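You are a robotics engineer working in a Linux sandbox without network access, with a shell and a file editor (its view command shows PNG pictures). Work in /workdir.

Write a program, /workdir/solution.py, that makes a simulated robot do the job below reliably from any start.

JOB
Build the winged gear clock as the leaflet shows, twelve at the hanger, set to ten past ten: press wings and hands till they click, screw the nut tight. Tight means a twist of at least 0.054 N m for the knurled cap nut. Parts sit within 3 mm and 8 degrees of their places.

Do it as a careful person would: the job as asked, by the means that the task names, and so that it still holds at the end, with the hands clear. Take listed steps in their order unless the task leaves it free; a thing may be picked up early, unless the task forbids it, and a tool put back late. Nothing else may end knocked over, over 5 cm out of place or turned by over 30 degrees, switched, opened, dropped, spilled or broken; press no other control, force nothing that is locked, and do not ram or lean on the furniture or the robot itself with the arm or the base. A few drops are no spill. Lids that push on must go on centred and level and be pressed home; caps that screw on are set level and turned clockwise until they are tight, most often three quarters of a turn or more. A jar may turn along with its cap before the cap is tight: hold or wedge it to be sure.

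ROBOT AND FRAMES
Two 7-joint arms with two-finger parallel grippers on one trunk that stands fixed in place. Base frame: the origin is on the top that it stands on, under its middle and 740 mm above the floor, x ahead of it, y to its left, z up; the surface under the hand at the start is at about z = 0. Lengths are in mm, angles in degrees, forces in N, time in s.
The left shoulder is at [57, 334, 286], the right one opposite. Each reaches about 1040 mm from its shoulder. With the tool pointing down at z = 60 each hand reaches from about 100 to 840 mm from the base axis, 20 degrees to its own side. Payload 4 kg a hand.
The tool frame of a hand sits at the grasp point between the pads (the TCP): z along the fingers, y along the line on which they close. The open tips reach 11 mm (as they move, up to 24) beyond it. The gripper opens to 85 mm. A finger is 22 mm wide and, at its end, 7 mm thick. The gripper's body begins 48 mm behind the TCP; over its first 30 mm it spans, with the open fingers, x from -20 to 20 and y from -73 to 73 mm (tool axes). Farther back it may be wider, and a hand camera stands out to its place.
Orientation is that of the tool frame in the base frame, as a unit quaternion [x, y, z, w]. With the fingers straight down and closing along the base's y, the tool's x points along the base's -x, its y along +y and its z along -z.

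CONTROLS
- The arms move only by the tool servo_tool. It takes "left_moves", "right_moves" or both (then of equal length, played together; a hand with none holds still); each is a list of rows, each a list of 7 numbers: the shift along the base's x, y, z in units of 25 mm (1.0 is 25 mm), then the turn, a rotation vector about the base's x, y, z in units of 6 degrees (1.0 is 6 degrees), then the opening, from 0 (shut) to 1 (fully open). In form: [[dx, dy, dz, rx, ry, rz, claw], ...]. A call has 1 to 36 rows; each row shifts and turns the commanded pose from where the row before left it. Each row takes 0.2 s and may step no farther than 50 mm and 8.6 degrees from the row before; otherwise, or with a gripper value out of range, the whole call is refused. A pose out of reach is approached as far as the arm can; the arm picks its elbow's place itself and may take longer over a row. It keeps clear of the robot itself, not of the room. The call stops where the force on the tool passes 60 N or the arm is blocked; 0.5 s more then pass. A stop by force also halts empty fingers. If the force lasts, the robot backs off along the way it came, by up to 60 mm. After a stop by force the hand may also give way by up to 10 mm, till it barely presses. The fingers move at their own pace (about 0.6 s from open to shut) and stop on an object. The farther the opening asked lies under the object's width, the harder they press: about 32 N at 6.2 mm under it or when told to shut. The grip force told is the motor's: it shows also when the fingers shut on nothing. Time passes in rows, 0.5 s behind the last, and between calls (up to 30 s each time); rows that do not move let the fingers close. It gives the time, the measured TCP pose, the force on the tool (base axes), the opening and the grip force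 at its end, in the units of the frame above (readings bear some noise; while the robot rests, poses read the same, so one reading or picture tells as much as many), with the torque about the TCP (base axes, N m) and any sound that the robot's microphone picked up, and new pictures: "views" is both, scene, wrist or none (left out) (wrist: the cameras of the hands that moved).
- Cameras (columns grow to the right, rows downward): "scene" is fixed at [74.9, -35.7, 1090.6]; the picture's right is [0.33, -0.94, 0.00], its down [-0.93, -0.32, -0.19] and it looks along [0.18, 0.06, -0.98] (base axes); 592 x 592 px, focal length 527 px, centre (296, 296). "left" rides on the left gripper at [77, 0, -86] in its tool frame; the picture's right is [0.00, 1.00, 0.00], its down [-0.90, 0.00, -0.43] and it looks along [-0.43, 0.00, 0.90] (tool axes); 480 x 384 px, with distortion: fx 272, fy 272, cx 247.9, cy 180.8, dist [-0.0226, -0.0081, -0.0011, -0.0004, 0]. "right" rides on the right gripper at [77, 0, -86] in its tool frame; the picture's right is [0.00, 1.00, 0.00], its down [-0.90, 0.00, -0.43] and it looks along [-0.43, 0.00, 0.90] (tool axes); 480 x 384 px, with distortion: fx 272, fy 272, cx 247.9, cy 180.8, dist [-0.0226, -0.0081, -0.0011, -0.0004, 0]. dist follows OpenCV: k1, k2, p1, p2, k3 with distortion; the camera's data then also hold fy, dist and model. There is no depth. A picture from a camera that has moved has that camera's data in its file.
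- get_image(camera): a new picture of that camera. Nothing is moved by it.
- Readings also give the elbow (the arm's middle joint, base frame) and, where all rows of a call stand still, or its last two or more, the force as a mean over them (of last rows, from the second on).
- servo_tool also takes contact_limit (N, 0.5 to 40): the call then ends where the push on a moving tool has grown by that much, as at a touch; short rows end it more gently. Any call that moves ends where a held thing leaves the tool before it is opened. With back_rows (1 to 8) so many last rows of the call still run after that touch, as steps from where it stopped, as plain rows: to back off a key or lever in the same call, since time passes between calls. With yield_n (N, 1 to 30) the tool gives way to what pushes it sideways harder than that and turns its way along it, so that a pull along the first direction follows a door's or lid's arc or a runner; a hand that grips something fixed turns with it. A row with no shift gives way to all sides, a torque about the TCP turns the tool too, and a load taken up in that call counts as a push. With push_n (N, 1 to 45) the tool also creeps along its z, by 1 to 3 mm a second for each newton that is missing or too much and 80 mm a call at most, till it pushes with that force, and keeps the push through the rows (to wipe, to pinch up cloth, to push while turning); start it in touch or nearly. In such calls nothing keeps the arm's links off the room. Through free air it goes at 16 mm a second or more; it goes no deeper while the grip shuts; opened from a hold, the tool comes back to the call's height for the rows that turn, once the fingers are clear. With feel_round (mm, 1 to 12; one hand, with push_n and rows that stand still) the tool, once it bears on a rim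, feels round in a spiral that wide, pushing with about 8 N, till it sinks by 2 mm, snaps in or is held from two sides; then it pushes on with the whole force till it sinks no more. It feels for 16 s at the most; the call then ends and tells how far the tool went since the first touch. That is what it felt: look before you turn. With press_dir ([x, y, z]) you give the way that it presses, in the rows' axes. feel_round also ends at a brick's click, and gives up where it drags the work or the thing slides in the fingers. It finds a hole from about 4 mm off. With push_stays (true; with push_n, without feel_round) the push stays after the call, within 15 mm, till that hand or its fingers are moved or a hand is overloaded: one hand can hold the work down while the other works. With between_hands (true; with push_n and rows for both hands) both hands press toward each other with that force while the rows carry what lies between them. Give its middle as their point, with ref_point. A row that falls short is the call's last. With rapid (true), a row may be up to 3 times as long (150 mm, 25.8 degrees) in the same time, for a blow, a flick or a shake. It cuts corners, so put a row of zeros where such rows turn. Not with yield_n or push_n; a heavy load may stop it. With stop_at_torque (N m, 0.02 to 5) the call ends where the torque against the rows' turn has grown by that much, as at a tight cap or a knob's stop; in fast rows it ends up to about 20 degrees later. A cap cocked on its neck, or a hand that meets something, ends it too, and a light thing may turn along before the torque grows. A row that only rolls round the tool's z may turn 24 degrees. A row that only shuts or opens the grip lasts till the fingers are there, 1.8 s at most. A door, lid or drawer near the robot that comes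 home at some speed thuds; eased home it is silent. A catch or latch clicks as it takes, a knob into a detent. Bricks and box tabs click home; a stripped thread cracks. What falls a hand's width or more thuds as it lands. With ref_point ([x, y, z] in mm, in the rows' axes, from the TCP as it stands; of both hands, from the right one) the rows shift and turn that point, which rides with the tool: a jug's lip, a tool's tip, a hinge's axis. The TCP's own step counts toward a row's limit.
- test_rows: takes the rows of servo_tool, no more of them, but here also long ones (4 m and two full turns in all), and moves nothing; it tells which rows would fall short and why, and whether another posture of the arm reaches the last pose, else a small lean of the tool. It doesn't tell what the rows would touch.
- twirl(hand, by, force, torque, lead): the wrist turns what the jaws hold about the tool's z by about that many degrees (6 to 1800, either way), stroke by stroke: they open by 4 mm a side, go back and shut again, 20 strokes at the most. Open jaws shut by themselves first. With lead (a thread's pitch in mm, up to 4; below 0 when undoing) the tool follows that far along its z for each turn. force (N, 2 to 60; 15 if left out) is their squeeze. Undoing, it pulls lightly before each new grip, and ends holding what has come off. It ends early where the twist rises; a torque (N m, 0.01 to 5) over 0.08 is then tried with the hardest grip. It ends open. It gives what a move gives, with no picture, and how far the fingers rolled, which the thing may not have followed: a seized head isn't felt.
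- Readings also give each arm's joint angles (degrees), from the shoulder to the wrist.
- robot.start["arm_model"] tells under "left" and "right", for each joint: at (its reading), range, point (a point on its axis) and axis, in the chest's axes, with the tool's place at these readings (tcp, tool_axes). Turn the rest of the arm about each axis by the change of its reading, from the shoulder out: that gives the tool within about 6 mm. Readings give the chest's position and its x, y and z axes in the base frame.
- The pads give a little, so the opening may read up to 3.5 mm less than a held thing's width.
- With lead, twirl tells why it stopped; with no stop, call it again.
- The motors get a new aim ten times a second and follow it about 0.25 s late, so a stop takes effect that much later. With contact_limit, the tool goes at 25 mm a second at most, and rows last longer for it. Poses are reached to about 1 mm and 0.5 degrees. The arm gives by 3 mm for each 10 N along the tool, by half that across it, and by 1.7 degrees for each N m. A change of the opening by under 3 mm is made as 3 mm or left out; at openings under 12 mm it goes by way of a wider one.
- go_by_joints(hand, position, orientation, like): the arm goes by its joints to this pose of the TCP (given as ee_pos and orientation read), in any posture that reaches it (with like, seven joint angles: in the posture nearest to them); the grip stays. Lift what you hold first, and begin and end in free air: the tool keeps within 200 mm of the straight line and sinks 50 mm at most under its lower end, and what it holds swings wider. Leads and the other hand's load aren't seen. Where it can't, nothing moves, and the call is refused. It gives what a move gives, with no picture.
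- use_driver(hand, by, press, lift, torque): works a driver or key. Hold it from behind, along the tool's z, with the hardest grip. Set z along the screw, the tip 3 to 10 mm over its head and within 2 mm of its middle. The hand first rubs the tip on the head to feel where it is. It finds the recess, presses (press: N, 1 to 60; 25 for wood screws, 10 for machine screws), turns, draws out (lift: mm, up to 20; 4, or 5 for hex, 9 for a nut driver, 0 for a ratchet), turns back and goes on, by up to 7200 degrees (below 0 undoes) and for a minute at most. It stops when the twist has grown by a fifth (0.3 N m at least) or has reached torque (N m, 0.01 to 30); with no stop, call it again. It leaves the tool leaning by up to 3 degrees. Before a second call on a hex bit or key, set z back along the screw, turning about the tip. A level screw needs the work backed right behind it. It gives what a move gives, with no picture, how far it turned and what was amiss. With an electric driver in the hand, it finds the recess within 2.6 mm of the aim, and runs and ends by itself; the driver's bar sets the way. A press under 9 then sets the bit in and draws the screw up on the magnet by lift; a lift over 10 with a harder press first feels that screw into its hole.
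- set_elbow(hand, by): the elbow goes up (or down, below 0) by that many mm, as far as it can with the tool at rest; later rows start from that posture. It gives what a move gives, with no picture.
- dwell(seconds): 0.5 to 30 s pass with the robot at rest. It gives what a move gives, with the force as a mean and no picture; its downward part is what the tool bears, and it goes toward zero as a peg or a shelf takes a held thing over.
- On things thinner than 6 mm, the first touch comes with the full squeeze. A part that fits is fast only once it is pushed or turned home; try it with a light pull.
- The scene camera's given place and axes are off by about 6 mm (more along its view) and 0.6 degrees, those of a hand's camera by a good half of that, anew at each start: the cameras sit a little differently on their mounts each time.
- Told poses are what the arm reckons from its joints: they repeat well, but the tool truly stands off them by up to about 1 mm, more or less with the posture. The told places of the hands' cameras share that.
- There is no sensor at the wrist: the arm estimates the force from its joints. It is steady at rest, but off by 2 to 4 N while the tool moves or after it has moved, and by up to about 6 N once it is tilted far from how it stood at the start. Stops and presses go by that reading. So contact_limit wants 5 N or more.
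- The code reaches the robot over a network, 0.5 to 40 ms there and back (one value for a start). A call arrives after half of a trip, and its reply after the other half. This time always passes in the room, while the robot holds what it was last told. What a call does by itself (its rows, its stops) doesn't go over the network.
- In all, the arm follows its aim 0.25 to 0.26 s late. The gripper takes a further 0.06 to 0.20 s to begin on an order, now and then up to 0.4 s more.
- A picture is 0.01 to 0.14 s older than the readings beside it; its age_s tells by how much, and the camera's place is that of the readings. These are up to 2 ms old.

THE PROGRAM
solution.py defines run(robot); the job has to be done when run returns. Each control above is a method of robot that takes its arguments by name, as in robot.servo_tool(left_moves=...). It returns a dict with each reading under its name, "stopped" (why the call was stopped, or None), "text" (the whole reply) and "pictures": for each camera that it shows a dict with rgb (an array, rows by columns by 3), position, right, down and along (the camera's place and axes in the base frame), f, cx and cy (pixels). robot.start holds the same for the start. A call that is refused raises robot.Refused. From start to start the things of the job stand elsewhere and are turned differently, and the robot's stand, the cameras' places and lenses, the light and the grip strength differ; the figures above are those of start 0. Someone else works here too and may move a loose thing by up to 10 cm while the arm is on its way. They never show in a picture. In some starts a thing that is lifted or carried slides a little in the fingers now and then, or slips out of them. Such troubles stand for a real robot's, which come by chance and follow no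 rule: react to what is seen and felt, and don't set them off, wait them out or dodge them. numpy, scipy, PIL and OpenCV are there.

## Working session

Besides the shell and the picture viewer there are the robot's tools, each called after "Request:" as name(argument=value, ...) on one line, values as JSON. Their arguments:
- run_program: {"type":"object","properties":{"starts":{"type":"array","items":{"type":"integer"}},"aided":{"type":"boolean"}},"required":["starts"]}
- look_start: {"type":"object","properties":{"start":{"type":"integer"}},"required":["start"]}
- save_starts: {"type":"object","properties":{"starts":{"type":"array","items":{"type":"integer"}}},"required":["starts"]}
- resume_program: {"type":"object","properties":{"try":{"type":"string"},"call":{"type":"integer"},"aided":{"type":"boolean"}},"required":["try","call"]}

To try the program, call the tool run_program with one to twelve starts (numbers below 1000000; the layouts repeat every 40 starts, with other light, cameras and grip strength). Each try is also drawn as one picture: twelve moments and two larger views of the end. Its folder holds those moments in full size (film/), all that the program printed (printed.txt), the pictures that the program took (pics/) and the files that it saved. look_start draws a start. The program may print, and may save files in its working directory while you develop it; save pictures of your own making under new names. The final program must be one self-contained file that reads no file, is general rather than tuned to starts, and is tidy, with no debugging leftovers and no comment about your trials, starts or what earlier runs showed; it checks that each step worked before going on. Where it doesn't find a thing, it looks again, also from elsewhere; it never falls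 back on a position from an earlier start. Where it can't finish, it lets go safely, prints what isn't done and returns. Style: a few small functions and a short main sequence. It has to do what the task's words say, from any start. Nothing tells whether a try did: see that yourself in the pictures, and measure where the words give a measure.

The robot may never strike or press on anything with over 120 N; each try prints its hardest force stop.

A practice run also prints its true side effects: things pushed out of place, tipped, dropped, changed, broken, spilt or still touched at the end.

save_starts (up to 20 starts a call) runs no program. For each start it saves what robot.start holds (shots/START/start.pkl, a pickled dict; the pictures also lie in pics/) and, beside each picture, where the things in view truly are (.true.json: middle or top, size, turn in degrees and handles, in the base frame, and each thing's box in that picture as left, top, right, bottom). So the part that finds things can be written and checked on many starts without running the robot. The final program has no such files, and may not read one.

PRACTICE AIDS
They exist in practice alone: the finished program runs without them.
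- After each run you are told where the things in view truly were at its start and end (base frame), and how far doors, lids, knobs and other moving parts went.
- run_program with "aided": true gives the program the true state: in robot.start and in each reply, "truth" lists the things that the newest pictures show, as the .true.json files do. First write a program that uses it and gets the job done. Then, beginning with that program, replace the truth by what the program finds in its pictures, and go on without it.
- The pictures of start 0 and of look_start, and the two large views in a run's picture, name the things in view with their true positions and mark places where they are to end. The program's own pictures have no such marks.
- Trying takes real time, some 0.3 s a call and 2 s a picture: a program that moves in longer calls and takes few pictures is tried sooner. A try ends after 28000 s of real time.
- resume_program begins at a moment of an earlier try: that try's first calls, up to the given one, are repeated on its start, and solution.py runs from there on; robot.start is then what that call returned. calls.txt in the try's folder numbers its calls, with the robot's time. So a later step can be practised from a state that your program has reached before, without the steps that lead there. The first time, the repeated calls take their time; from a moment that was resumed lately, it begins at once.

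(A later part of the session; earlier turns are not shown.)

```bash
cd /workdir; cat src/b_shapes.py src/e_plan.py
```

```text
# ---------------------------------------------------------------- shapes
# An edge sample is a row: point, tangent, the normals of its two faces, and how well it shows when both are seen.

def arc(radius, start=0, end=360, at=(0, 0), step=1.8):
    return at + polar(radius, np.linspace(start, end, int(np.radians(abs(end - start)) * radius / step) + 3))


def edge(path, height, facing=1, step=2.0, crease=0.5):
    """Samples of a top (facing 1) or bottom edge; the body lies to the left of the path."""
    rows, path = [], np.asarray(path, float)
    for a, b in zip(path, path[1:]):
        count, (dx, dy) = max(1, round(length(b - a) / step)), unit(b - a)
        rows += [[*(a + (b - a) * (k + 0.5) / count), height, dx, dy, 0, 0, 0, facing, dy, -dx, 0, crease]
                 for k in range(count)]
    return np.array(rows)


def mark(path, height, facing=1, step=2.0):
    """Samples of a line that shows whenever its face does."""
    return edge(path, height, facing, step) * np.r_[np.ones(9), np.zeros(4)]


def slab(path, bottom, top, step=2.0, crease=0.5):
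    return np.vstack([edge(path, top, 1, step, crease), edge(path, bottom, -1, step, crease)])


def flanks(radius, bottom, top, ribs=0.0):
    """Samples of the outline that an upright cylinder shows from any side."""
    return np.array([[*polar(radius, angle), z, *UP, *polar(1, angle - 12), 0, *polar(1, angle + 12), 0, ribs]
                     for angle in range(0, 360, 24) for z in np.arange(bottom + 1.5, top - 1, 2.5)])


def hub(radius, bottom, top):
    return np.vstack([edge(arc(radius), top, crease=0.7), flanks(radius, bottom, top)])


def mirrored(rows):
    return rows * np.r_[np.tile((-1, 1, 1), 4), 1]


def placed(rows, pose):
    return np.c_[apply(pose, rows[:, :3]), (rows[:, 3:12].reshape(-1, 3) @ pose[:3, :3].T).reshape(-1, 9), rows[:, 12]]


def grid(half_x, half_y, step):
    return np.mgrid[-half_x:half_x + 0.1:step, -half_y:half_y + 0.1:step].reshape(2, -1).T


def raised(points, height):
    return np.c_[points, np.broadcast_to(height, len(points))]


def gear_edges(radius, teeth, spokes):
    corners = np.arange(4 * teeth + 1)
    rows = [slab(polar(radius - 2.4 * np.isin(corners % 4, (0, 3)), corners * 90 / teeth), 0, 3, 3), hub(7, 3, 12),
            mark(arc(2.3, step=1.2), 12), mark(arc(2.3, step=1.2), 0, -1)]
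    for start, end in itertools.pairwise(np.linspace(0, 360, spokes + 1)):
        window = [polar(8, end - 10.5), *arc(radius - 5, end - 7.2, start + 7.2, step=3), polar(8, start + 10.5)]
        rows.append(slab(window, 0, 3, 3))
    return np.vstack(rows)


def hand_edges(radius, bore, blade):
    side = slab(blade, 0, 1.8, crease=0)
    return np.vstack([side, mirrored(side), hub(radius, 0, 8), edge(arc(radius, 110, 430), 0, -1, crease=0.3),
                      mark(arc(bore), 8), mark(arc(bore), 0, -1)])


def wing_edges():
    trailing = [(4.6, -7), (10.2, -10), (15.2, -11.5), (19.3, -11.3), (23.7, -9.8), (28.2, -7.3), (32.7, -3.5),
                (37.2, 1), (41.5, 6.8), (45, 13.2), (47.9, 20.2), (51.9, 29), (56.9, 44)]
    leading = [(55.6, 45.5), (45.9, 40.8), (28.4, 33.1), (20.6, 29.9), (14.8, 26.7), (9.9, 22.2), (5.1, 15.9), (2.2, 9)]
    rib = [(6.2, 10), (12.6, 19.9), (16.6, 23.3), (21.6, 25.8), (29.6, 29.6), (51.5, 41.6)]
    feathers = [(12.2, -0.7, 19.6, -10.7), (15.2, 1.2, 24, -9.4), (18.6, 3.1, 28.6, -6.8), (22.4, 5.7, 33, -2.8),
                (26.9, 8.8, 37.7, 1.9), (31.8, 12, 41.6, 7.6), (36.9, 15.6, 45, 13.6), (41.4, 20.4, 47.8, 20.7),
                (15.6, 10.6, 20.7, 4), (19, 13, 25, 6.1), (22.9, 15.9, 28.6, 9), (27.1, 18.2, 33, 12.5),
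                (31.4, 20.4, 37.1, 16.1), (35.4, 23.8, 40.3, 20.7)]
    sides = [line + side * unit(line[1] - line[0])[::-1] * (1, -1)
             for line in np.reshape(feathers, (-1, 2, 2)) for side in (-1.35, 1.35)]
    return np.vstack([slab(trailing, 1.5, 2.5, crease=0), slab(leading, 1.5, 2.7, crease=0), mark(rib, 3.2), hub(7.4, 3, 11.2),
                      edge(arc(7.6), 0, -1), mark(arc(2.3, step=1), 0, -1)] + [mark(line, 2.7, step=3.5) for line in sides])


def nut_edges():
    return np.vstack([edge(arc(8.8), 11.6, crease=0), mark(arc(7.6), 13), flanks(8.8, 0, 12, 0.6), edge(arc(8.8), 0, -1),
                      mark(arc(2.6, step=0.8), 0, -1)])


def ring_edges():
    strokes = {"I": [(0, 0)], "V": [(0, -3.6), (0, 3.6)], "X": [(-3.5, 3.5), (3.5, -3.5)]}
    rows = [slab(arc(76, step=4), 0, 11, 5), slab(arc(58, 360, 0, step=4), 0, 11, 5)]
    for hour, numeral in enumerate("XII I II III IV V VI VII VIII IX X XI".split()):
        widths = np.array([3.5 if letter == "I" else 8 for letter in numeral])
        for letter, middle in zip(numeral, np.cumsum(widths) - widths / 2 - widths.sum() / 2):
            for (foot, head), side in itertools.product(strokes[letter], (middle - 0.7, middle + 0.7)):
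                rows.append(mark(apply(spin(-30 * hour), [(side + foot, 62, 0), (side + head, 73, 0)])[:, :2], 11, step=3.5))
    return np.vstack(rows)


def plaque_edges():
    outline = [*arc(85.85, -90, -10.7, step=4), *arc(21.85, -90, 90, (96, 6), 2), *arc(85.85, 19, 83, step=4)]
    side = np.vstack([slab(outline, 2, 16.3, 3, 0), edge(arc(10, -40, 90, (0, 94), 2), 10, crease=0)])
    return np.vstack([side, mirrored(side)])


class Thing:
    """Something to be found: its edges, points on its top, the patches that it hides, and its pose once seen."""

    def __init__(self, name, edges, top=None, patches=None):
        self.name, self.edges, self.pose = name, edges, None
        self.points = edges[:, :3]
        self.top = self.points if top is None else top
        self.patches = [self.points] if patches is None else patches
        self.middle = (self.points.min(0) + self.points.max(0)) / 2
        self.size = length(self.points - self.middle).max()

    @property
    def place(self):
        return apply(self.pose, [self.middle])[0]


class Handle:
    """Where a part can be pinched: the width and height there, and frames at its middle with y across it."""

    def __init__(self, width, height, frames):
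        self.width, self.height, self.frames = width, height, frames


class Part(Thing):
    """A part with its hub (width, height), its seat on the plaque, and how far it sinks onto that.
    The socket is what shows of the seat while that is empty; the rim is a handle for turning the part over."""

    def __init__(self, name, edges, colour, hub, seat, sink, socket=(), rim=None, symmetry=1, band=0, patches=None):
        super().__init__(name, edges, patches=patches)
        self.kind, self.colour, self.band = name.split()[1], colour, band
        self.seat, self.sink, self.symmetry = seat, sink, symmetry
        self.socket = placed(np.reshape(socket, (-1, 13)), seat)
        turn, flip = combinations(np.arange(0, 360, 10), (0, 180) if band else 0)
        self.hub = self.handle = Handle(*hub, spin(turn) @ frame((0, band, hub[1] / 2)) @ spin(flip))
        self.rim = rim or self.hub
        self.corners = self.points[ConvexHull(self.points).vertices]
        self.corners = self.corners[::len(self.corners) // 50 + 1]
        self.in_hub = np.abs(length(self.points[:, :2]) - band) < hub[0] / 2 + 0.5
        self.score, self.seated, self.fast = 0, False, self.kind in ("gear", "ring")


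def post(at, radius, bottom, top):
    return np.vstack([raised(arc(radius, at=at, step=radius / 2), z) for z in (bottom, top)])


def make_board():
    outline = [(-100, -140), (100, -140), (100, 140), (-100, 140), (-100, -140)]
    return Thing("board", slab(outline, 0, 8, 10), raised(grid(100, 140, 2), 8), [])


def make_leaflet():
    """A card that leans back; the room kept free round it is wider than the card."""
    face = mark([(-210, 160), (-210, 0), (210, 0), (210, 160)], 0, step=8)
    room = grid(220, 100, 2)
    return Thing("leaflet", placed(face, frame((0, -96, 0)) @ spin(70, 0)),
                 raised(room, np.minimum(280, (102 - np.abs(room[:, 1])) * 3.1)))


def make_plaque(parts):
    plan = grid(118, 104, 1)
    wood = (length(plan) < 86) | (length(np.c_[np.maximum(np.abs(plan[:, 0]) - 96, 0), plan[:, 1] - 6]) < 22)
    heights = np.where(length(plan) < 56.5, 22.0, 18.0 * wood)
    for part in parts:
        heights[length(plan - origin(part.seat)[:2]) < 2.5] = part.seat[2, 3] + 11
    for radius, height in (7, 39), (4, 47), (3, 64):
        heights[length(plan) <= radius] = height
    pins = [post(origin(part.seat)[:2], 4, 18, part.seat[2, 3] + part.sink) for part in parts]
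    return Thing("plaque", np.vstack([plaque_edges()] + [part.socket for part in parts]), raised(plan, heights)[heights > 0],
                 pins + [post((0, 0), 8, 21, 39), post((0, 94), 11, 4, 12)])


def make_gear(name, colour, radius, teeth, spokes, pin, height):
    return Part(name, gear_edges(radius, teeth, spokes), colour, (14, 12), frame((*polar(*pin), height)), 11,
                mark(arc(radius, step=3), 21 - height, step=3),
                Handle(2 * radius - 1, 3, spin(np.arange(0, 360, 10)) @ frame(1.5 * UP)), spokes or teeth)


def make_wing(name, edges, side):
    return Part(name, edges, "grey", (16, 12), frame((98 * side, 6, 18)), 7, hub(2.3, 0, 5.5),
                Handle(36, 3, frame((22 * side, 10, 2)) @ spin(30 * side + np.array([0, 180]))))


def make_parts():
    """The parts in the leaflet's order; the plaque's y points to the hanger."""
    hour = hand_edges(9, 4.2, [(2, 9), (1.7, 28.5), (6, 32.3), (0, 46.5)])
    minute = hand_edges(7.5, 3.2, [(2.5, 7.5), (2.1, 58), (0, 67)])
    sectors = [np.array([(*polar(r, start + turn), z) for r in (58, 77) for turn in (0, 10, 20) for z in (0, 11)])
               for start in range(0, 360, 20)]
    return [make_gear("steel gear", "grey", 16, 16, 4, (36, -90), 22),
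            make_gear("copper gear", "red", 19, 18, 5, (34, 30), 22),
            make_gear("brass gear", "gold", 22, 22, 6, (32, 150), 22),
            Part("numeral ring", ring_edges(), None, (18, 11), frame((0, 0, 18)), 4, slab(arc(56.95, step=4), 2.6, 3, 5, 0),
                 band=67, patches=sectors),
            make_wing("left wing", mirrored(wing_edges()), -1),
            make_wing("right wing", wing_edges(), 1),
            make_gear("black gear", "dark", 13, 12, 0, (40, -50), 26),
            make_gear("verdigris gear", "green", 15, 14, 4, (36, 95), 26),
            Part("hour hand", hour, "dark", (18, 8), frame((0, 0, 39)) @ spin(55), 25),
            Part("minute hand", minute, "dark", (15, 8), frame((0, 0, 47)) @ spin(-60), 17),
            Part("cap nut", nut_edges(), "gold", (18, 13), frame((0, 0, 60.5)), 3.5, symmetry=12)]


class Relief:
    """How high the things stand over the table, by the millimetre."""

    def __init__(self, clouds):
        self.heights = np.zeros((900, 2000), np.float32)
        for cloud in clouds:
            np.maximum.at(self.heights, self.cells(cloud), np.float32(cloud[:, 2]))
        self.heights = cv2.dilate(self.heights, np.ones((3, 3)))

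    @staticmethod
    def cells(points):
        return (points[..., 0] + 0.5).astype(int).clip(0, 899), (points[..., 1] + 1000.5).astype(int).clip(0, 1999)

    def gap(self, points):
        """How far each point is above what stands under it."""
        return points[..., 2] - self.heights[self.cells(points)]


# ---------------------------------------------------------------- choosing poses

CAMERA_AND_WRIST = np.array([[(20, -25, -130), (105, 25, -68)], [(-45, -45, -360), (45, 45, -78)]])
PLAY = 10


def skin(boxes, margin):
    """Points on the boxes, grown by the margin, and by more the farther they are from the finger tips."""
    clouds = []
    for low, high in boxes:
        back = (boxes[0, 1, 2] - high[2]) / 20
        grow = margin * np.array([1 + back, 1 + back, back])
        low, high = low - grow, high + grow
        points = combinations(*(np.linspace(a, b, int(7 * (b - a) / max(high - low)) + 2) for a, b in zip(low, high))).T
        clouds.append(points[((points == low) | (points == high)).any(1)])
    return np.float32(np.vstack(clouds))


class Room:
    """The room that a hand needs while its fingers go from one opening to the other."""

    def __init__(self, opening, shut):
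        boxes = np.vstack([gripper_boxes(opening, shut), CAMERA_AND_WRIST])
        self.tips = combinations((-12, 12), (-opening / 2 - 8, opening / 2 + 8), finger_drop(shut)).T
        self.tight, self.wide = skin(boxes, 1.2), skin(boxes, 3.5)

    def crowding(self, poses, relief):
        """A cost for coming near to things; infinite where the hand would touch one."""
        tight, wide = (relief.gap(apply(np.float32(poses), cloud)).min(-1) for cloud in (self.tight, self.wide))
        return np.where(tight > 1, 0.5 * (2.2 - tight).clip(0) + 0.7 * (wide < 0), np.inf)


def cheapest(rough, rest):
    """The least of the rough costs plus the rest, which takes long to work out, and its index."""
    order, best = np.argsort(rough)[:np.isfinite(rough).sum()], (np.inf, 0)
    for first in range(0, min(len(order), 12000), 100):
        some = order[first:first + 100]
        if rough[some[0]] + 0.2 > best[0]:
            break
        best = min(best, *zip(rough[some] + rest(some), some))
    return best


def lean_in(grasps):
    """By how much the tool is turned from the part's axis, about the line on which the fingers close."""
    return np.degrees(np.arctan2(grasps[..., 2, 0], -grasps[..., 2, 2]))


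@functools.cache
def list_grasps(part, handle):
    """Tool poses in the part's frame that pinch its handle and clear the rest of it, and a cost for each."""
    drop = finger_drop(handle.width)
    leans = np.array([0, 8, 16, 24, 36, 50, 65, 80, 95, 120, 130, 140, 170])
    lean, shift, depth = combinations(np.r_[leans, -leans[1:]], (0, 4, -4, 8, -8, 11, -11), np.arange(-2, 7.5))
    pinches = spin(lean, 1) @ DOWN @ frame(np.c_[shift, 0 * shift, depth - drop])
    line = apply(inv(pinches), np.outer(np.arange(0.25, handle.height, 0.5) - handle.height / 2, UP))
    held = ((np.abs(line[..., 0]) < 10) & (line[..., 2] < drop - 1)).sum(1) / 2
    costs = 7 / (held + 0.1) + np.abs(shift) / 12 + (handle is not part.hub) * (7 - depth) / 2
    grasps, costs = (handle.frames[:, None] @ pinches[held > 2]).reshape(-1, 4, 4), np.tile(costs[held > 2], len(handle.frames))
    aloft, fingers = frame((400, 0, 300)), skin(gripper_boxes(handle.width + PLAY, handle.width + 2), 1)
    own = Relief([apply(aloft, part.points[~part.in_hub & (handle is part.hub)])])
    gaps = np.concatenate([own.gap(apply(np.float32(aloft @ some), fingers[fingers[:, 2] > 10])).min(1)
                           for some in np.array_split(grasps, 50)])
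    return grasps[gaps > 1], (costs + 0.5 * (2.2 - gaps).clip(0))[gaps > 1]


def seat_poses(plaque, part, grasps):
    """Tool poses that put the part on its seat, for each grasp, and their costs."""
    lean = np.abs(lean_in(grasps))
    allowed = (lean < 5) & (length(origin(grasps)[:, :2]) < 3.5) if part.kind == "nut" else lean < 30
    seats = plaque.pose @ part.seat @ spin(np.arange(part.symmetry) * 360 / part.symmetry)
    return seats[:, None] @ grasps, np.where(allowed & (part.handle is part.hub), lean / 15, np.inf)


def stand_poses(spots, part, grasps):
    """Tool poses that set the part down on the spots, as upright as the camera lets the tool lean, and their costs."""
    tools = spin(lean_in(grasps).clip(-40, 60), 1) @ DOWN
    poses = tools @ inv(grasps)
    lowest = apply(poses, part.corners)[..., 2].min(1)
    floor = np.minimum(lowest, apply(tools, [(x, 0, finger_drop(part.handle.width)) for x in (-13, 13)])[..., 2].min(1) - 1.6)
    tools = moved(tools, -np.c_[apply(poses, [part.middle])[:, 0, :2], floor])
    places = frame(spots)[:, None] @ spin(np.arange(0, 360, 45))
    return places.reshape(-1, 1, 4, 4) @ tools, (tilt_of(poses) / 25) ** 2 + (lowest - floor) / 4
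```

```bash
cd /workdir; cat src/c_vision.py; cat hooks.py; cat cond.sh mk.sh ed.py
```

```text
# ---------------------------------------------------------------- seeing

RANDOM = np.random.default_rng(0)
FLAT, FREE = np.array([1, 1, 0, 0, 0, 1]), np.ones(6)


def finger_drop(opening):
    """How far the finger tips reach beyond the tool's point."""
    return np.sqrt(57 ** 2 - (opening / 2 - 6) ** 2) - 32.9


def gripper_boxes(opening, shut):
    """The gripper as boxes (low corner, high corner) in the tool's frame, as it goes from one opening to the other."""
    inner, y, z = shut / 2, opening / 2, finger_drop(shut)
    finger = np.array([[(-11, inner, z - 9), (11, y + 7, z)], [(-11, inner, z - 41), (11, y + 12.5, z - 9)],
                       [(-17, inner, z - 55), (17, y + 34, z - 39)], [(-20, inner, -60), (20, max(y + 34, 60), z - 55)]])
    return np.vstack([finger, np.sort(finger * [1, -1, 1], 1), [[(-22, -73, -78), (22, 73, -48)]]])


def ramp(values, low, high):
    return np.clip((values - low) / (high - low), 0, 1)


def colour_maps(rgb):
    """For each of the parts' colours, how much every pixel's neighbourhood has of it."""
    red, green, blue = cv2.split(cv2.GaussianBlur(np.log(rgb + np.float32(4)), (0, 0), 0.7))
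    warm, leafy, light = red - blue, green - (red + blue) / 2, (red + green + blue) / 3
    shade = cv2.morphologyEx(light, cv2.MORPH_CLOSE, np.ones((55, 55))) - light
    neutral = ramp(np.abs(leafy), 0.16, 0.1)
    maps = {"green": ramp(leafy - 0.3 * warm, 0.18, 0.3), "red": ramp(0.25 * warm - leafy, 0.08, 0.15),
            "gold": ramp(leafy + 0.2 * warm, 0.14, 0.24) * ramp(leafy, 0.05, 0.12) * ramp(warm, 0.15, 0.35),
            "dark": neutral * ramp(warm, 0.45, 0.25) * ramp(shade, 0.2, 0.5),
            "grey": neutral * ramp(warm, 0.35, 0.2) * ramp(shade, 0.9, 0.6)}
    return {name: cv2.dilate(share, np.ones((5, 5))) for name, share in maps.items()}


def edge_fields(rgb):
    """The direction of the edges (as cosine and sine of its double), at three degrees of blur."""
    light = cv2.GaussianBlur(np.sqrt(rgb + np.float32(12)), (0, 0), 0.6)
    light += 1.5 * cv2.GaussianBlur(light - light.mean(2, keepdims=True), (0, 0), 0.6)
    across, down = cv2.Scharr(light, -1, 1, 0) / 32, cv2.Scharr(light, -1, 0, 1) / 32
    field = np.dstack([(down ** 2 - across ** 2).sum(2), -2 * (across * down).sum(2)])
    field /= (cv2.dilate(length(field), np.ones((3, 3))) + 0.1)[..., None]
    return field, cv2.GaussianBlur(field, (0, 0), 1.3) * 1.6, cv2.GaussianBlur(field, (0, 0), 3.5) * 3.5


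class View:
    """A picture of a hand's camera, without its distortion."""

    def __init__(self, picture, arm):
        self.arm, self.tool = arm, arm.pose
        self.told = frame(picture["position"])
        self.told[:3, :3] = np.transpose([picture["right"], picture["down"], picture["along"]])
        self.lens = np.array([[picture["f"], 0, picture["cx"] - 0.5], [0, picture["fy"], picture["cy"] - 0.5], [0, 0, 1]])
        size = picture["rgb"].shape[1::-1]
        maps = cv2.initUndistortRectifyMap(self.lens, np.array(picture["dist"]), None, self.lens, size, cv2.CV_32FC1)
        self.rgb = cv2.remap(picture["rgb"], *maps, cv2.INTER_CUBIC, borderMode=cv2.BORDER_REPLICATE)
        self.fields, self.colours = edge_fields(self.rgb), colour_maps(self.rgb)
        self.clear = np.zeros(size[::-1], np.float32)
        self.clear[3:-3, 3:-3] = 1
        for box in gripper_boxes(arm.width, arm.width):
            self.hide(apply(self.tool, list(itertools.product(*box.T))))

    @property
    def pose(self):
        return self.told @ self.arm.mount

    def pixels(self, points):
        rays = apply(inv(self.pose), points) @ self.lens.T
        return np.float32(rays[..., :2] / np.maximum(rays[..., 2:], 5))

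    def shows(self, point):
        return cv2.remap(self.clear, self.pixels([[point]]), None, cv2.INTER_NEAREST).item() > 0

    def hide(self, points):
        hull = cv2.convexHull(self.pixels(points)).round().astype(np.int32)
        cv2.fillConvexPoly(self.clear, hull, 0)
        cv2.polylines(self.clear, [hull], True, 0, 3)

    def without(self, things):
        """The view with those things hidden."""
        view = copy.copy(self)
        view.clear = self.clear.copy()
        for thing in things:
            for patch in thing.patches:
                view.hide(apply(thing.pose, patch))
        return view

    def spots(self, height=12):
        """Where edges run in all directions, as rows of a point at the height and a strength."""
        field = self.fields[0] * cv2.erode(self.clear, np.ones((9, 9)))[..., None]
        busy = cv2.GaussianBlur(length(field), (0, 0), 5) - length(cv2.GaussianBlur(field, (0, 0), 5))
        rows, columns = np.nonzero((busy == cv2.dilate(busy, np.ones((15, 15)))) & (busy > 0.12))
        rays = np.c_[columns, rows, np.ones(len(rows))] @ (self.pose[:3, :3] @ inv(self.lens)).T
        return np.c_[origin(self.pose) + rays * (height - self.pose[2, 3]) / rays[:, 2:], busy[rows, columns]]

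    def agreement(self, edges, poses, blur, colour):
        """For each pose (in the camera's frame): the summed match of the edges in sight, and how many those are.
        In a search by colour, edges that all run one way count less: any straight line would match them."""
        edges = np.float32(edges)
        lens = np.float32(self.lens @ poses[:, :3]).transpose(1, 0, 2)
        x, y, z = lens[..., :3] @ edges[:, :3].T + lens[..., 3:]
        dx, dy, dz = lens[..., :3] @ edges[:, 3:6].T
        x, y = x / np.maximum(z, 5), y / np.maximum(z, 5)
        dx, dy = dx - x * dz, dy - y * dz
        eye = np.float32(-origin(poses)[:, None] @ poses[:, :3, :3])[:, 0]
        first, second = (eye @ n.T > (n * edges[:, :3]).sum(1) for n in (edges[:, 6:9], edges[:, 9:12]))
        weight = ((first ^ second) + (first & second) * edges[:, 12]) * cv2.remap(self.clear, x, y, cv2.INTER_NEAREST)
        field = cv2.remap(self.fields[blur], x, y, cv2.INTER_LINEAR)
        cosine, sine = np.stack([dx * dx - dy * dy, 2 * dx * dy]) / (dx * dx + dy * dy + 1)
        along = (field[..., 0] * cosine + field[..., 1] * sine) * weight
        if colour:
            along *= cv2.remap(self.colours[colour], x, y, cv2.INTER_NEAREST)
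        one_way = np.hypot((along * cosine).sum(1), (along * sine).sum(1)) if colour else 0
        return along.sum(1) - 0.5 * one_way, weight.sum(1)


def match(edges, poses, views, blur=0, colour=None, mounts=np.eye(4)):
    """How well each pose lays the edges on those of the pictures: about 0 by chance, 1 at best."""
    local = [inv(view.pose @ mounts) @ poses for view in views]
    scores = []
    for some in np.array_split(np.arange(len(poses)), len(poses) * len(edges) // 60000 + 1):
        sums = sum(np.array(view.agreement(edges, seen[some], blur, colour)) for view, seen in zip(views, local))
        scores.append(sums[0] / (sums[1] + 0.15 * len(edges)))
    return np.concatenate(scores)


def climb(score, spread, rounds=16, count=96):
    """The numbers near zero with the best score, by a cloud of trials that follows the best of them."""
    mean, cover = np.zeros(len(spread)), np.diag(np.square(spread) + 1e-12)
    for _ in range(rounds):
        trials = mean + RANDOM.normal(size=(count, len(mean))) @ np.linalg.cholesky(cover).T
        best = trials[np.argsort(-score(trials))[:count // 6]]
        cover = 0.5 * cover + 0.5 * (best - mean).T @ (best - mean) / len(best)
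        mean = best.mean(0)
    return mean


def nudged(thing, poses, steps):
    """The poses shifted, and turned about the thing's middle, by steps in mm at its rim."""
    middle = apply(poses, [thing.middle])[..., 0, :]
    return frame(middle + steps[..., :3], steps[..., 3:] * 57 / thing.size) @ moved(poses, -middle)


def search(thing, views, seeds, spread, blur=1, colour=None, doubt=lambda poses: 0):
    """The best pose that grows from the seeds, and its score; doubt takes points off for unlikely poses."""
    def score(poses, blur=0, stride=1):
        return match(thing.edges[::stride], poses, views, blur, colour) - doubt(poses)

    poses = seeds[np.argsort(-score(seeds, blur, 3))]
    for keep, share, most in (160, 1, 2), (100, 0.8, 2), (60, 0.6, 1), (30, 0.5, 1), (12, 0.35, 0), (6, 0.25, 0):
        steps = RANDOM.normal(size=(len(poses[:keep]), 40, 6)) * spread * share
        steps[:, 0] = 0
        trials = nudged(thing, poses[:keep, None], steps)
        scores = score(trials.reshape(-1, 4, 4), min(blur, most)).reshape(-1, 40)
        poses = trials[np.arange(len(scores)), scores.argmax(1)][np.argsort(-scores.max(1))]
    poses = np.array([nudged(thing, pose, climb(lambda steps: score(nudged(thing, pose, steps)), spread * 0.25))
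                      for pose in poses[:3]])
    scores = score(poses)
    return poses[scores.argmax()], scores.max()


def strewn(low, high, count):
    """Level poses spread evenly between two corners (x, y, z, yaw)."""
    values = RANDOM.uniform(low, high, (count, 4))
    return frame(values[:, :3], values[:, 3:] * UP)


def resting_poses(part, spot, relief, scatter, count=16000):
    """Ways in which a part may lie about the spot: flat, leaning off an edge, on its side or upside down."""
    on_side = 0.2 * (part.kind in ("hand", "nut"))
    kind = RANDOM.choice(4, count, p=(0.55 - on_side, 0.35, on_side, 0.1))
    tilt = np.choose(kind, (0, RANDOM.uniform(3, 40, count), 90, RANDOM.uniform(120, 200, count).clip(0, 180)))
    yaw, way = RANDOM.uniform(0, 360, (2, count))
    poses = spin(yaw) @ spin(tilt, 1) @ spin(np.where(kind == 2, way // 180 * 180, way))
    anchor = part.middle * np.c_[RANDOM.uniform(-0.6, 1.6, (count, 1)).clip(0).repeat(2, 1), np.ones(count)]
    poses = moved(poses, spot + RANDOM.normal(size=(count, 3)) * scatter - apply(poses, anchor[:, None])[:, 0])
    return moved(poses, -relief.gap(apply(poses, part.corners)).min(1)[:, None] * UP)


def unrest(part, poses, relief):
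    """Points off for a part that would float, sink into what it lies on, lean, or lie on its head."""
    gaps = relief.gap(apply(poses, part.corners))
    floating, sunk = gaps.min(1).clip(0), -np.partition(gaps, 3, axis=1)[:, 3].clip(None, 0)
    lean = np.abs(wrap(tilt_of(poses), 90))
    return 0.06 * ramp(floating, 1, 8) + 0.12 * ramp(sunk, 1, 7) + 0.02 * ramp(lean, 0, 6) + 0.04 * (poses[:, 2, 2] < -0.3)


def calibrate(arm, plaque, views):
    """Finds how the camera sits on the hand, from the plaque as it shows from several sides."""
    def poses(steps):
        return plaque.pose @ frame(steps[..., :3] * [1, 1, 0], steps[..., :3] * [0, 0, 0.6])

    def mounts(steps):
        return frame(steps[..., 3:6] + 200 * UP, steps[..., 6:] * 0.2) @ frame(-200 * UP)

    for blur, spread in (2, 3), (1, 1.5), (0, 1):
        steps = climb(lambda steps: match(plaque.edges, poses(steps), views, blur, mounts=mounts(steps))
                      - 0.03 * length(turn_of(arm.mount @ mounts(steps))) ** 2, [spread] * 9, 40, 144)
        plaque.pose, arm.mount = poses(steps), arm.mount @ mounts(steps)


def track_plaque(plaque, views):
    """The plaque's pose and its score, where it is thought not to have moved much."""
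    def doubt(poses):
        change = inv(plaque.pose) @ poses
        return 0.01 * np.log1p(poses[:, 2, 3] ** 2) + 0.005 * np.log1p((length(origin(change)) ** 2 + yaw_of(change) ** 2) / 2)

    steps = RANDOM.standard_cauchy((1500, 3))
    return search(plaque, views, plaque.pose @ frame(steps * (2, 2, 0), steps * (0, 0, 3)), FLAT * 2 + (0, 0, 1, 0, 0, 0), 1,
                  doubt=doubt)


def find_plaque(plaque, views, low, high):
    """The plaque's pose and its score, anywhere between the two corners."""
    pose, _ = search(plaque, views, strewn((*low, 0, 0), (*high, 0, 360), 40000), FLAT * 4, 2)
    return search(plaque, views, pose @ spin(np.arange(0, 360, 3)), FLAT * 3, 2)


def read_numerals(ring, pose, views):
    """The ring's pose, turned so that the model's strokes lie on the darkest print."""
    turned, ink, seen = pose @ spin(np.arange(0, 360, 0.5)), 0, 1
    for view in views:
        pixels = view.pixels(apply(turned, ring.points[np.abs(length(ring.points[:, :2]) - ring.band) < 7]))
        light = np.log(view.rgb.mean(2, dtype=np.float32) + 4)
        ink += cv2.remap(cv2.morphologyEx(light, cv2.MORPH_BLACKHAT, np.ones((9, 9))) * view.clear, pixels, None, 1).sum(1)
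        seen += cv2.remap(view.clear, pixels, None, 1).sum(1)
    return turned[np.argmax(ink / seen)]


def is_whole(part, pose, views):
    """Whether both the hub and the rest of the part show at the pose."""
    return all(match(part.edges[some], pose[None], views, 0, part.colour)[0] > 0.1
               for some in (part.in_hub, ~part.in_hub) if some.any())


def fit_lying(part, views, spot, support):
    """The pose of a small part that lies about the spot, and its score."""
    best = None, -1
    for scatter in RANDOM.uniform(2, 14, (16000, 1)), 3:
        seeds = resting_poses(part, spot, support, scatter)
        best = max(best, search(part, views, seeds, FREE * 1.5, 1, part.colour, lambda poses: unrest(part, poses, support)),
                   key=lambda found: found[1])
        spot = apply(best[0], [part.middle])[0]
        if best[1] < 0.08:
            break
    return best


def fit_ring(ring, views, seeds):
    pose, _ = search(ring, views, seeds, FLAT * 2 + 1.5, 2)
    return search(ring, views, read_numerals(ring, pose, views)[None], FREE, 0)


def fit_held(part, grasp, view):
    """The grasp as it truly is, since a part may slide, tip or turn between the pads, and its score."""
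    hub = np.r_[unit(origin(grasp)[:2]) * part.band, part.hub.height / 2]
    expected = inv(grasp) @ frame(hub)

    def doubt(poses):
        change = inv(view.tool) @ poses @ frame(hub) - expected
        return 0.01 * np.log1p(np.c_[origin(change) / (1.5, 1, 2), change[:, :3, 2] / (0.07, 0.02, 0.07),
                                     length(change[:, :3, 0]) / 0.15] ** 2).sum(1)

    slips = RANDOM.standard_t(3, (6000, 6)) * (1.2, 0.5, 1.5, 0.5, 3, 1 if part.band else 6)
    seeds = frame(origin(expected) + slips[:, :3], slips[:, 3:] * (1, 1, 0)) @ moved(expected, -origin(expected))
    pose, score = search(part, [view], view.tool @ seeds @ spin(slips[:, 5]) @ frame(-hub), FREE * 0.8, 1, doubt=doubt)
    return inv(pose) @ view.tool, score


# ================================================================ practice logging
import pickle, time, traceback, types
np.set_printoptions(precision=1, suppress=True, linewidth=200)
NAME={'brass gear':'large brass gear','black gear':'small black gear','cap nut':'knurled cap nut'}
OFF={'left wing':(25,-17),'right wing':(-25,-17),'hour hand':(0,-18.5),'minute hand':(0,-29.5)}
LOG=[]; TRUTH={}; STATE=types.SimpleNamespace(tag='',t=0,calls=0,bench=None,depth=0,drift=0)
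def say(*a): print('%4d %5.0f'%(STATE.calls,STATE.t),' '*STATE.depth,*a)
def perr(p,P):
    t=TRUTH.get(NAME.get(p.name,p.name)); o=OFF.get(p.name,(0,0))
    if t is None or P is None: return ''
    return 'err %s t%.0f/%d y%.0f'%(apply(P,[[-o[0],-o[1],p.hub.height/2]])[0]-t['centre'],tilt_of(P),t['tilt'],wrap(yaw_of(P)-t['yaw'],360/p.symmetry)*(t['tilt']<60 and 'cap' not in p.name))
class Spy:
    def __init__(self,robot): self.r=robot; self.start=robot.start; self.Refused=robot.Refused
    def __getattr__(self,name):
        def call(**k):
            STATE.calls+=1
            try: r=getattr(self.r,name)(**k)
            except self.Refused as e: say('REFUSED',name,str(e)[:200]); raise
            STATE.t=r.get('time_s',STATE.t)
            if name=='get_image':
                TRUTH.update({t['name']:t for t in r.get('truth',[])}); B=STATE.bench; A=B.arms[k['camera']=='right']
                pic=dict(r['pictures'][A.side]); pic['rgb']=cv2.imencode('.png',pic['rgb'])[1]
                LOG.append(dict(name=STATE.tag,side=A.side,pic=pic,pose=A.pose,width=A.width,truth=r.get('truth',[]),call=STATE.calls,
                                poses={t.name:t.pose for t in B.things()},seated=[p.name for p in B.parts if p.seated]))
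            if r.get('heard'): say('HEARD',r['heard'])
            if r.get('stopped') and 'as was asked' not in r['stopped'] and name!='twirl': say('STOPPED',name,r['stopped'][:160])
            if name=='twirl': say('twirl',r['stopped'],[l for l in r['text'].split('\n') if l.startswith(('fingers','strokes'))],r[k['hand']+'_ee_pos'])
            return r
        return call
def wrapf(owner,name,before=None,after=None):
    g=globals(); old=g[name] if owner is None else getattr(owner,name)
    def new(*a,**k):
        tag=STATE.tag
        if before: STATE.tag=tag+'/'+name; m=before(*a,**k); say(name,m) if m is not None else 0; STATE.depth+=1
        try: r=old(*a,**k)
        finally:
            if before: STATE.tag=tag; STATE.depth-=1
        if after: m=after(r,*a,**k); say(name,'#%d'%(len(LOG)-1),m) if m is not None else 0
        return r
    if owner is None: g[name]=new
    else: setattr(owner,name,new)
def _init(r,b,robot): STATE.bench=b
wrapf(Bench,'__init__',None,_init)
def _inst(b,p): STATE.tag=p.name; return '=========== '+p.name
wrapf(None,'install',_inst)
for n in ('take','put_on','set_down','press','screw','turn_true'): wrapf(None,n,lambda *a:'')
for n in ('line_up','inspect'): wrapf(None,n,lambda *a:None)
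wrapf(Bench,'hunt',lambda b,p,n:'%s near %s'%(p.name,n))
wrapf(Bench,'confirm',lambda *a:None,lambda r,b,p,a:'%s %.2f %s tilt %.0f %s'%(b.arm.side,p.score,p.place,tilt_of(p.pose),perr(p,p.pose)))
wrapf(Bench,'adjust',lambda *a:None,lambda r,b,a:'%s %s %s %s'%(a.side,origin(a.mount),turn_of(a.mount).round(2),[round(float(match(b.plaque.edges,b.plaque.pose[None],[v])[0]),2) for v in r]))
wrapf(Bench,'plan',None,lambda r,b,p:'NONE' if r[0] is None else '%s lean %.0f hub %s %s'%(r[0].side,lean_in(r[1]),origin(inv(r[1])@frame((0,0,p.hub.height/2))),'seat' if r[2] else 'STAGE'))
_fl=fit_lying; FL=[]
def fit_lying(p,V,spot,sup):
    r=_fl(p,V,spot,sup)
    if r[1]>.12: FL.append('%s %.2f%s'%(p.name[:5],r[1],'' if is_whole(p,r[0],V) else '-'))
    return r
def _rec(r,b,V,spot): m='%s %s missing %d'%(spot.round(),FL,len(b.missing())); FL.clear(); return m
wrapf(Bench,'recognise',None,_rec)
_search=search
def search(thing,*a,**k):
    r=_search(thing,*a,**k); STATE.score=r[1]; return r
def _fp(r,b,V):
    t=TRUTH.get('clock plaque'); P=b.plaque.pose
    return '%.2f %s %.1f %s'%(STATE.score,origin(P),yaw_of(P),'' if r else 'MOVED')+(' err %s %.0f'%((apply(P,[[0,9,32]])[0]-t['centre'])[:2],wrap(yaw_of(P)-t['yaw'])) if t else '')
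wrapf(Bench,'see_plaque',None,_fp)
def _tr(r,A,goal,*a,**k):
    d=np.array(A.joints)-A.posture(A.pose)[0]; off=length(origin(A.pose)-origin(A.aim)); STATE.drift=max(STATE.drift,abs(A.joints[2]))
    if abs(A.joints[2])>25 or off>2.5: return '%s JOINTS %s off %.1f at %s elbow %s'%(A.side,np.array(A.joints),off,origin(A.pose),A.last[A.side+'_elbow'])
wrapf(Arm,'travel',None,_tr)
wrapf(Bench,'see_ring',None,lambda r,b,*a:'%.2f %s'%(STATE.score,perr(b.ring,b.ring.pose)))
def _fh(r,p,g,v):
    hub=frame(np.r_[unit(origin(g)[:2])*p.band,p.hub.height/2]); d=inv(g)@r[0]; P=v.tool@inv(r[0])
    return '%.2f hub %s turned %s w %.1f | on seat %s %.1f %s'%(r[1],origin(inv(r[0])@hub),turn_of(inv(d)),v.arm.width,origin(inv(STATE.bench.plaque.pose@p.seat)@P),wrap(yaw_of(inv(STATE.bench.plaque.pose@p.seat)@P),360/p.symmetry),perr(p,P))
wrapf(None,'fit_held',None,_fh)
wrapf(Bench,'misfit',None,lambda r,b,p,V:'%s %.2f %s'%(p.name,STATE.score,'None' if r is None else '%s tilt %.1f yaw %.1f %s'%(origin(r),tilt_of(r),wrap(yaw_of(r),360/p.symmetry),perr(p,b.plaque.pose@p.seat@r))))
def _mv(r,A,*P,**k):
    if 'contact_limit' in k or 'push_n' in k: return '%s %s off %s F %s'%(k,'' if r else 'touch',origin(A.pose)-origin(P[-1]),np.array(A.last[A.side+'_ft_force']))
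    if k.get('opening')==0: return 'shut %.1f'%A.width
def _rd(r,A,reply): A.last=reply
wrapf(Arm,'read',None,_rd); wrapf(Arm,'move',None,_mv)
_run=run
def run(robot):
    t0=time.time()
    try: _run(Spy(robot))
    except Exception: traceback.print_exc(file=__import__('sys').stdout)
    pickle.dump(dict(log=LOG,mounts={a.side:a.mount for a in STATE.bench.arms}),open('log.pkl','wb'))
    say('drift',STATE.drift,'pictures',len(LOG),'real %.0f cpu %.0f'%(time.time()-t0,time.process_time()))
#!/bin/bash
# cond.sh RUN : events that are out of the ordinary
grep -v "travel #\|see_plaque #[0-9]* 0\.[1-9][0-9] \[[^M]*$\|fit_held\|  take $\|put_on $\|move #\|recognise\|plan #\|see_ring" /workdir/runs/$1*/printed.txt | cut -c1-${2:-170}
#!/bin/bash
cd /workdir; cat src/[a-g]_*.py > solution.py; [ "$1" = clean ] || cat hooks.py >> solution.py; python -c "import solution" && wc -l solution.py
def sub(path, *pairs):
    s=open(path).read()
    for a,b in pairs:
        if isinstance(a,tuple):
            i=s.index(a[0]); j=s.index(a[1],i+1) if a[1] else len(s); s=s[:i]+b+s[j:]
        else:
            assert s.count(a)==1,(path,a,s.count(a)); s=s.replace(a,b)
    open(path,'w').write(s)
```

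```bash
cd /workdir; ./cond.sh 014_start6 150 | head -120
```

```text
  29    75  adjust #11 right [0.3 2.3 1.5] [0.2 0.1 0.1] [0.49, 0.49, 0.49, 0.49]
  38   106  adjust #15 left [-3.3 -3.5  9.7] [ 0.2 -0.3 -0.1] [0.5, 0.5, 0.45, 0.47]
 101   275  install =========== steel gear
 107   289    confirm #37 right 0.36 [ 342.1 -562.4   15.5] tilt 1 err [ 1.1 -0.4  1.5] t1/0 y-0
steel gear: the fingers met something
 119   310     hunt steel gear near [ 342.1 -562.4   15.5]
steel gear: it lay elsewhere
 137   344    confirm #46 right 0.40 [ 276.2 -570.7   15.2] tilt 0 err [ 1.2 -0.7  1.2] t0/0 y-0
 156   377    misfit #52 steel gear 0.32 [0.2 0.  1.5] tilt 0.6 yaw -0.2 err [ 0.7 -0.2  1.9] t1/0 y0
 156   377  install =========== copper gear
 162   388    confirm #54 right 0.40 [ 243.5 -437.6   14.2] tilt 0 err [ 0.5 -0.6  0.2] t0/0 y-0
 181   417    misfit #60 copper gear 0.43 [0.  0.3 0.8] tilt 1.6 yaw 0.0 err [ 1.1 -0.1  1.1] t2/0 y-0
 181   417  install =========== brass gear
 187   429    confirm #62 right 0.48 [ 357.3 -623.6   15.3] tilt 1 err [ 1.3 -0.6  1.3] t1/0 y0
 214   468    misfit #71 brass gear 0.46 [-0.4 -0.2  0.8] tilt 0.7 yaw 0.3 err [1.4 0.1 1.1] t1/0 y-0
 214   468  install =========== numeral ring
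 218   478    confirm #73 right 0.00 [205.   51.8  14.4] tilt 0 err [ 1.  -0.2  1.4] t0/0 y-1
 237   505    misfit #79 numeral ring 0.45 [-1.4  0.6 -1.2] tilt 1.3 yaw -0.6 err [ 1.  -0.9 -0.8] t1/0 y0
 237   505  install =========== left wing
 244   518    confirm #81 left 0.26 [381.3 182.8  13.5] tilt 2 err [ 0.8 -0.  -0.1] t2/0 y1
 251   534     STOPPED servo_tool stopped in row 8 (left hand): the held thing left the tool; the commanded pose is now the measured one
left wing: the arm stopped on its way
 253   536   hunt left wing near [407.1  94.2 109. ]
 269   563    confirm #88 left 0.34 [441.2 129.   13.5] tilt 0 err [ 0.2 -1.5 -0.1] t0/0 y1
 290   594    misfit #94 left wing 0.33 [1.8 0.3 3.3] tilt 6.3 yaw 0.9 err [ 0.  -1.4  1.3] t6/6 y1
 290   594    press 
 296   606     HEARD snap
 303   616    misfit #97 left wing 0.31 [1.5 0.4 0.6] tilt 2.3 yaw 0.1 err [ 0.1 -1.7  0.9] t2/0 y0
 303   616  install =========== right wing
 309   625    confirm #99 left 0.28 [430.3  44.4  15.9] tilt 7 err [-0.3 -1.3  2.3] t7/0 y-3
 326   655    see_plaque #105 0.28 [ 350.7 -228.5    0. ] -123.8 MOVED err [ 0.2 -0.5] -1
 338   677    see_plaque #110 0.29 [ 350.8 -228.8   -0. ] -123.9 MOVED err [ 0.3 -0.8] -1
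right wing: its seat is out of reach with this grasp
 341   685   set_down 
 353   703    confirm #113 left 0.26 [406.2  34.6  13.1] tilt 0 err [-0.5  0.2 -0.5] t0/0 y-1
 370   732    see_plaque #119 0.28 [ 351.  -228.8    0. ] -123.7 MOVED err [ 0.5 -0.8] -1
 387   762     see_plaque #126 0.29 [ 350.8 -228.7   -0. ] -123.8 MOVED err [ 0.3 -0.7] -1
 397   780     see_plaque #131 0.29 [ 350.8 -228.6   -0. ] -123.9 MOVED err [ 0.3 -0.7] -1
right wing: it could not be lined up
 399   786   set_down 
 411   804    confirm #134 left 0.25 [373.4  33.   13.2] tilt 1 err [-0.3 -0.3 -0.4] t1/0 y-2
 427   832     see_plaque #140 0.29 [ 350.8 -228.8    0. ] -123.9 MOVED err [ 0.3 -0.9] -1
 435   852     see_plaque #144 0.28 [ 350.8 -229.    -0. ] -123.9 MOVED err [ 0.2 -1. ] -1
right wing: it could not be lined up
 437   856   set_down 
 449   872    confirm #147 left 0.29 [401.7  55.   12.9] tilt 0 err [ 0.1 -0.4 -0.7] t0/0 y-2
right wing: its seat is out of reach with this grasp
 465   897   set_down 
 477   914    confirm #154 left 0.29 [409.2  43.1  12.7] tilt 0 err [-0.5 -0.3 -0.9] t0/0 y-2
 494   942    see_plaque #160 0.29 [ 350.4 -228.6    0. ] -124.2 MOVED err [ 0.9 -0.7] -0
 503   961     see_plaque #164 0.29 [ 350.7 -228.7   -0. ] -124.2 MOVED err [ 1.1 -0.7] -0
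 511   982     see_plaque #168 0.29 [ 350.3 -228.9   -0. ] -124.1 MOVED err [ 0.8 -0.9] -0
 519  1000     see_plaque #172 0.28 [ 350.5 -228.8    0. ] -124.1 MOVED err [ 0.9 -0.8] -0
right wing: it could not be lined up
 519  1000   set_down 
 531  1019    confirm #174 left 0.23 [378.9  42.9  14. ] tilt 0 err [-0.8 -0.4  0.4] t0/0 y-2
 548  1047    see_plaque #180 0.28 [ 350.5 -228.8   -0. ] -124.1 MOVED err [ 1.  -0.9] -0
 557  1066     see_plaque #184 0.28 [ 350.5 -228.9   -0. ] -124.1 MOVED err [ 1.  -0.9] -0
 576  1098    see_plaque #192 0.28 [ 350.6 -228.8    0. ] -124.0 MOVED err [ 1.1 -0.9] -0
 590  1121    see_plaque #198 0.29 [ 350.5 -228.6   -0. ] -124.1 MOVED err [ 0.9 -0.7] -0
 599  1141     see_plaque #202 0.30 [ 350.4 -228.9   -0. ] -124.1 MOVED err [ 0.9 -0.9] -0
 610  1164    see_plaque #207 0.28 [ 350.5 -228.8   -0. ] -124.2 MOVED err [ 0.9 -0.8] -0
 619  1182     see_plaque #211 0.30 [ 350.6 -228.8   -0. ] -124.1 MOVED err [ 1.1 -0.9] -0
 630  1203    see_plaque #216 0.29 [ 350.6 -228.9    0. ] -124.2 MOVED err [ 1. -1.] -0
 646  1228    see_plaque #223 0.29 [ 350.4 -228.8   -0. ] -124.0 MOVED err [ 0.9 -0.8] -0
 658  1250    see_plaque #228 0.30 [ 350.6 -228.7   -0. ] -124.2 MOVED err [ 1.1 -0.8] -0
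right wing: it did not go onto its pin
 659  1253   set_down 
 671  1268    confirm #230 left 0.25 [391.4  45.1  14.1] tilt 3 err [-0.3 -0.2  0.5] t3/0 y-2
 678  1280     STOPPED servo_tool stopped in row 1 (left hand): the held thing left the tool; the commanded pose is now the measured one
right wing: the arm stopped on its way
 680  1282   hunt right wing near [366.1  59.   66.6]
 696  1308    confirm #237 left 0.25 [389.8  54.8  13.6] tilt 1 err [0.2 0.4 0. ] t1/0 y-2
 717  1338    misfit #243 right wing 0.32 [-1.3  0.3  2. ] tilt 2.3 yaw 0.3 err [0.  0.3 1. ] t2/0 y-2
 717  1338    press 
 723  1348     HEARD snap
 730  1357    misfit #246 right wing 0.30 [-1.1  0.6  0. ] tilt 4.6 yaw 0.5 err [0.  0.8 1.3] t5/0 y-1
 730  1357  install =========== black gear
 737  1372    confirm #248 right 0.39 [ 228.7 -530.2   14.9] tilt 1 err [ 1.7 -1.2  0.9] t1/0 y0
black gear: it could not be lined up
 755  1400   set_down 
 767  1418    confirm #257 right 0.40 [329.7  -0.9  15.2] tilt 0 err [0.7 0.1 1.2] t0/0 y-0
 802  1471    misfit #270 black gear 0.33 [-0.1 -0.4  0.2] tilt 1.1 yaw 0.7 err [ 0.5 -0.4  0.5] t1/0 y1
 802  1471  install =========== verdigris gear
 808  1481    confirm #272 right 0.43 [ 250.  -625.9   15.7] tilt 1 err [ 1.  -0.9  1.7] t1/0 y0
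 827  1514    misfit #278 verdigris gear 0.35 [-0.4  0.4  1.6] tilt 1.2 yaw 0.2 err [ 0.7 -0.5  1.9] t1/0 y-0
 827  1514  install =========== hour hand
 833  1527    confirm #280 right 0.40 [ 289.4 -498.3   12.9] tilt 1 err [ 1.4 -0.5  0.9] t1/0 y1
 852  1556    misfit #286 hour hand 0.29 [-0.5 -0.4  2.2] tilt 1.4 yaw -21.0 err [ 0.5 -0.1  1.1] t1/0 y-0
 852  1556    turn_true 
 862  1574    misfit #288 hour hand 0.29 [ 0.  -0.7  2.5] tilt 1.5 yaw 1.9 err [ 0.8 -0.5  1.3] t2/0 y-0
 862  1574    press 
 867  1582     HEARD snap
 873  1591    misfit #291 hour hand 0.30 [-0.2  0.2  0.1] tilt 2.8 yaw 1.0 err [ 1.3 -0.   1.2] t3/0 y-1
 873  1591  install =========== minute hand
 879  1602    confirm #293 right 0.42 [ 434.7 -486.3   13.1] tilt 0 err [ 0.6 -0.4  1.1] t0/0 y0
minute hand: the fingers met something
 891  1618    confirm #296 right 0.43 [ 434.6 -486.1   12.8] tilt 0 err [ 0.5 -0.2  0.8] t0/0 y1
 934  1664    misfit #311 minute hand 0.27 [ 0.2 -0.4  2.4] tilt 5.9 yaw -2.7 err [ 1.1 -0.8  0.4] t6/5 y-0
 934  1664    press 
 939  1672     HEARD snap
 945  1681    misfit #314 minute hand 0.28 [-0.4 -0.4  1.6] tilt 5.5 yaw -5.3 err [ 0.2 -0.5 -0.9] t5/0 y-2
 945  1681    turn_true 
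 955  1700    misfit #316 minute hand 0.26 [-0.4 -0.4  1.6] tilt 3.7 yaw -4.7 err [-0.1 -0.3  0.1] t4/0 y-1
 955  1700    turn_true 
 965  1722    misfit #318 minute hand 0.25 [-0.1 -0.7  0.2] tilt 3.3 yaw -4.2 err [ 0.7  0.2 -0.5] t3/0 y-1
 965  1722    turn_true 
 975  1740    misfit #320 minute hand 0.27 [-0.6 -1.4  1.7] tilt 3.9 yaw -4.1 err [0.6 0.9 1. ] t4/0 y-0
 975  1740    turn_true 
 985  1759    misfit #322 minute hand 0.26 [-0.4 -1.2  1.7] tilt 3.3 yaw -3.8 err [1.1 1.2 1.1] t3/0 y-0
 985  1759  install =========== cap nut
 991  1770    confirm #324 right 0.51 [ 489.8 -620.7    7.8] tilt 0 err [ 0.8 -0.8  0.8] t0/0 y-0
cap nut: the fingers met something
1003  1785    confirm #327 right 0.53 [ 490.1 -620.6    7.1] tilt 0 err [ 1.1 -0.6  0.1] t0/0 y-0
1022  1811    misfit #333 cap nut 0.43 [-0.   0.1  0.9] tilt 0.7 yaw 7.7 err [ 0.8 -0.3  1.1] t1/0 y-0
1022  1811    screw 
1030  1882     twirl None ['fingers rolled: 910.0', 'strokes: 6'] [348.2, -226.9, 86.3]
1031  1952     twirl None ['fingers rolled: 900.0', 'strokes: 6'] [349.1, -227.6, 84.6]
1032  1990     twirl the twist at the wrist rose to the torque asked for ['fingers rolled: 322.0', 'strokes: 4'] [348.2, -226.6, 83.1]
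1033  2002     twirl the twist at the wrist rose to the torque asked for ['fingers rolled: 1.0', 'strokes: 2'] [348.3, -226.5, 83.0]
```

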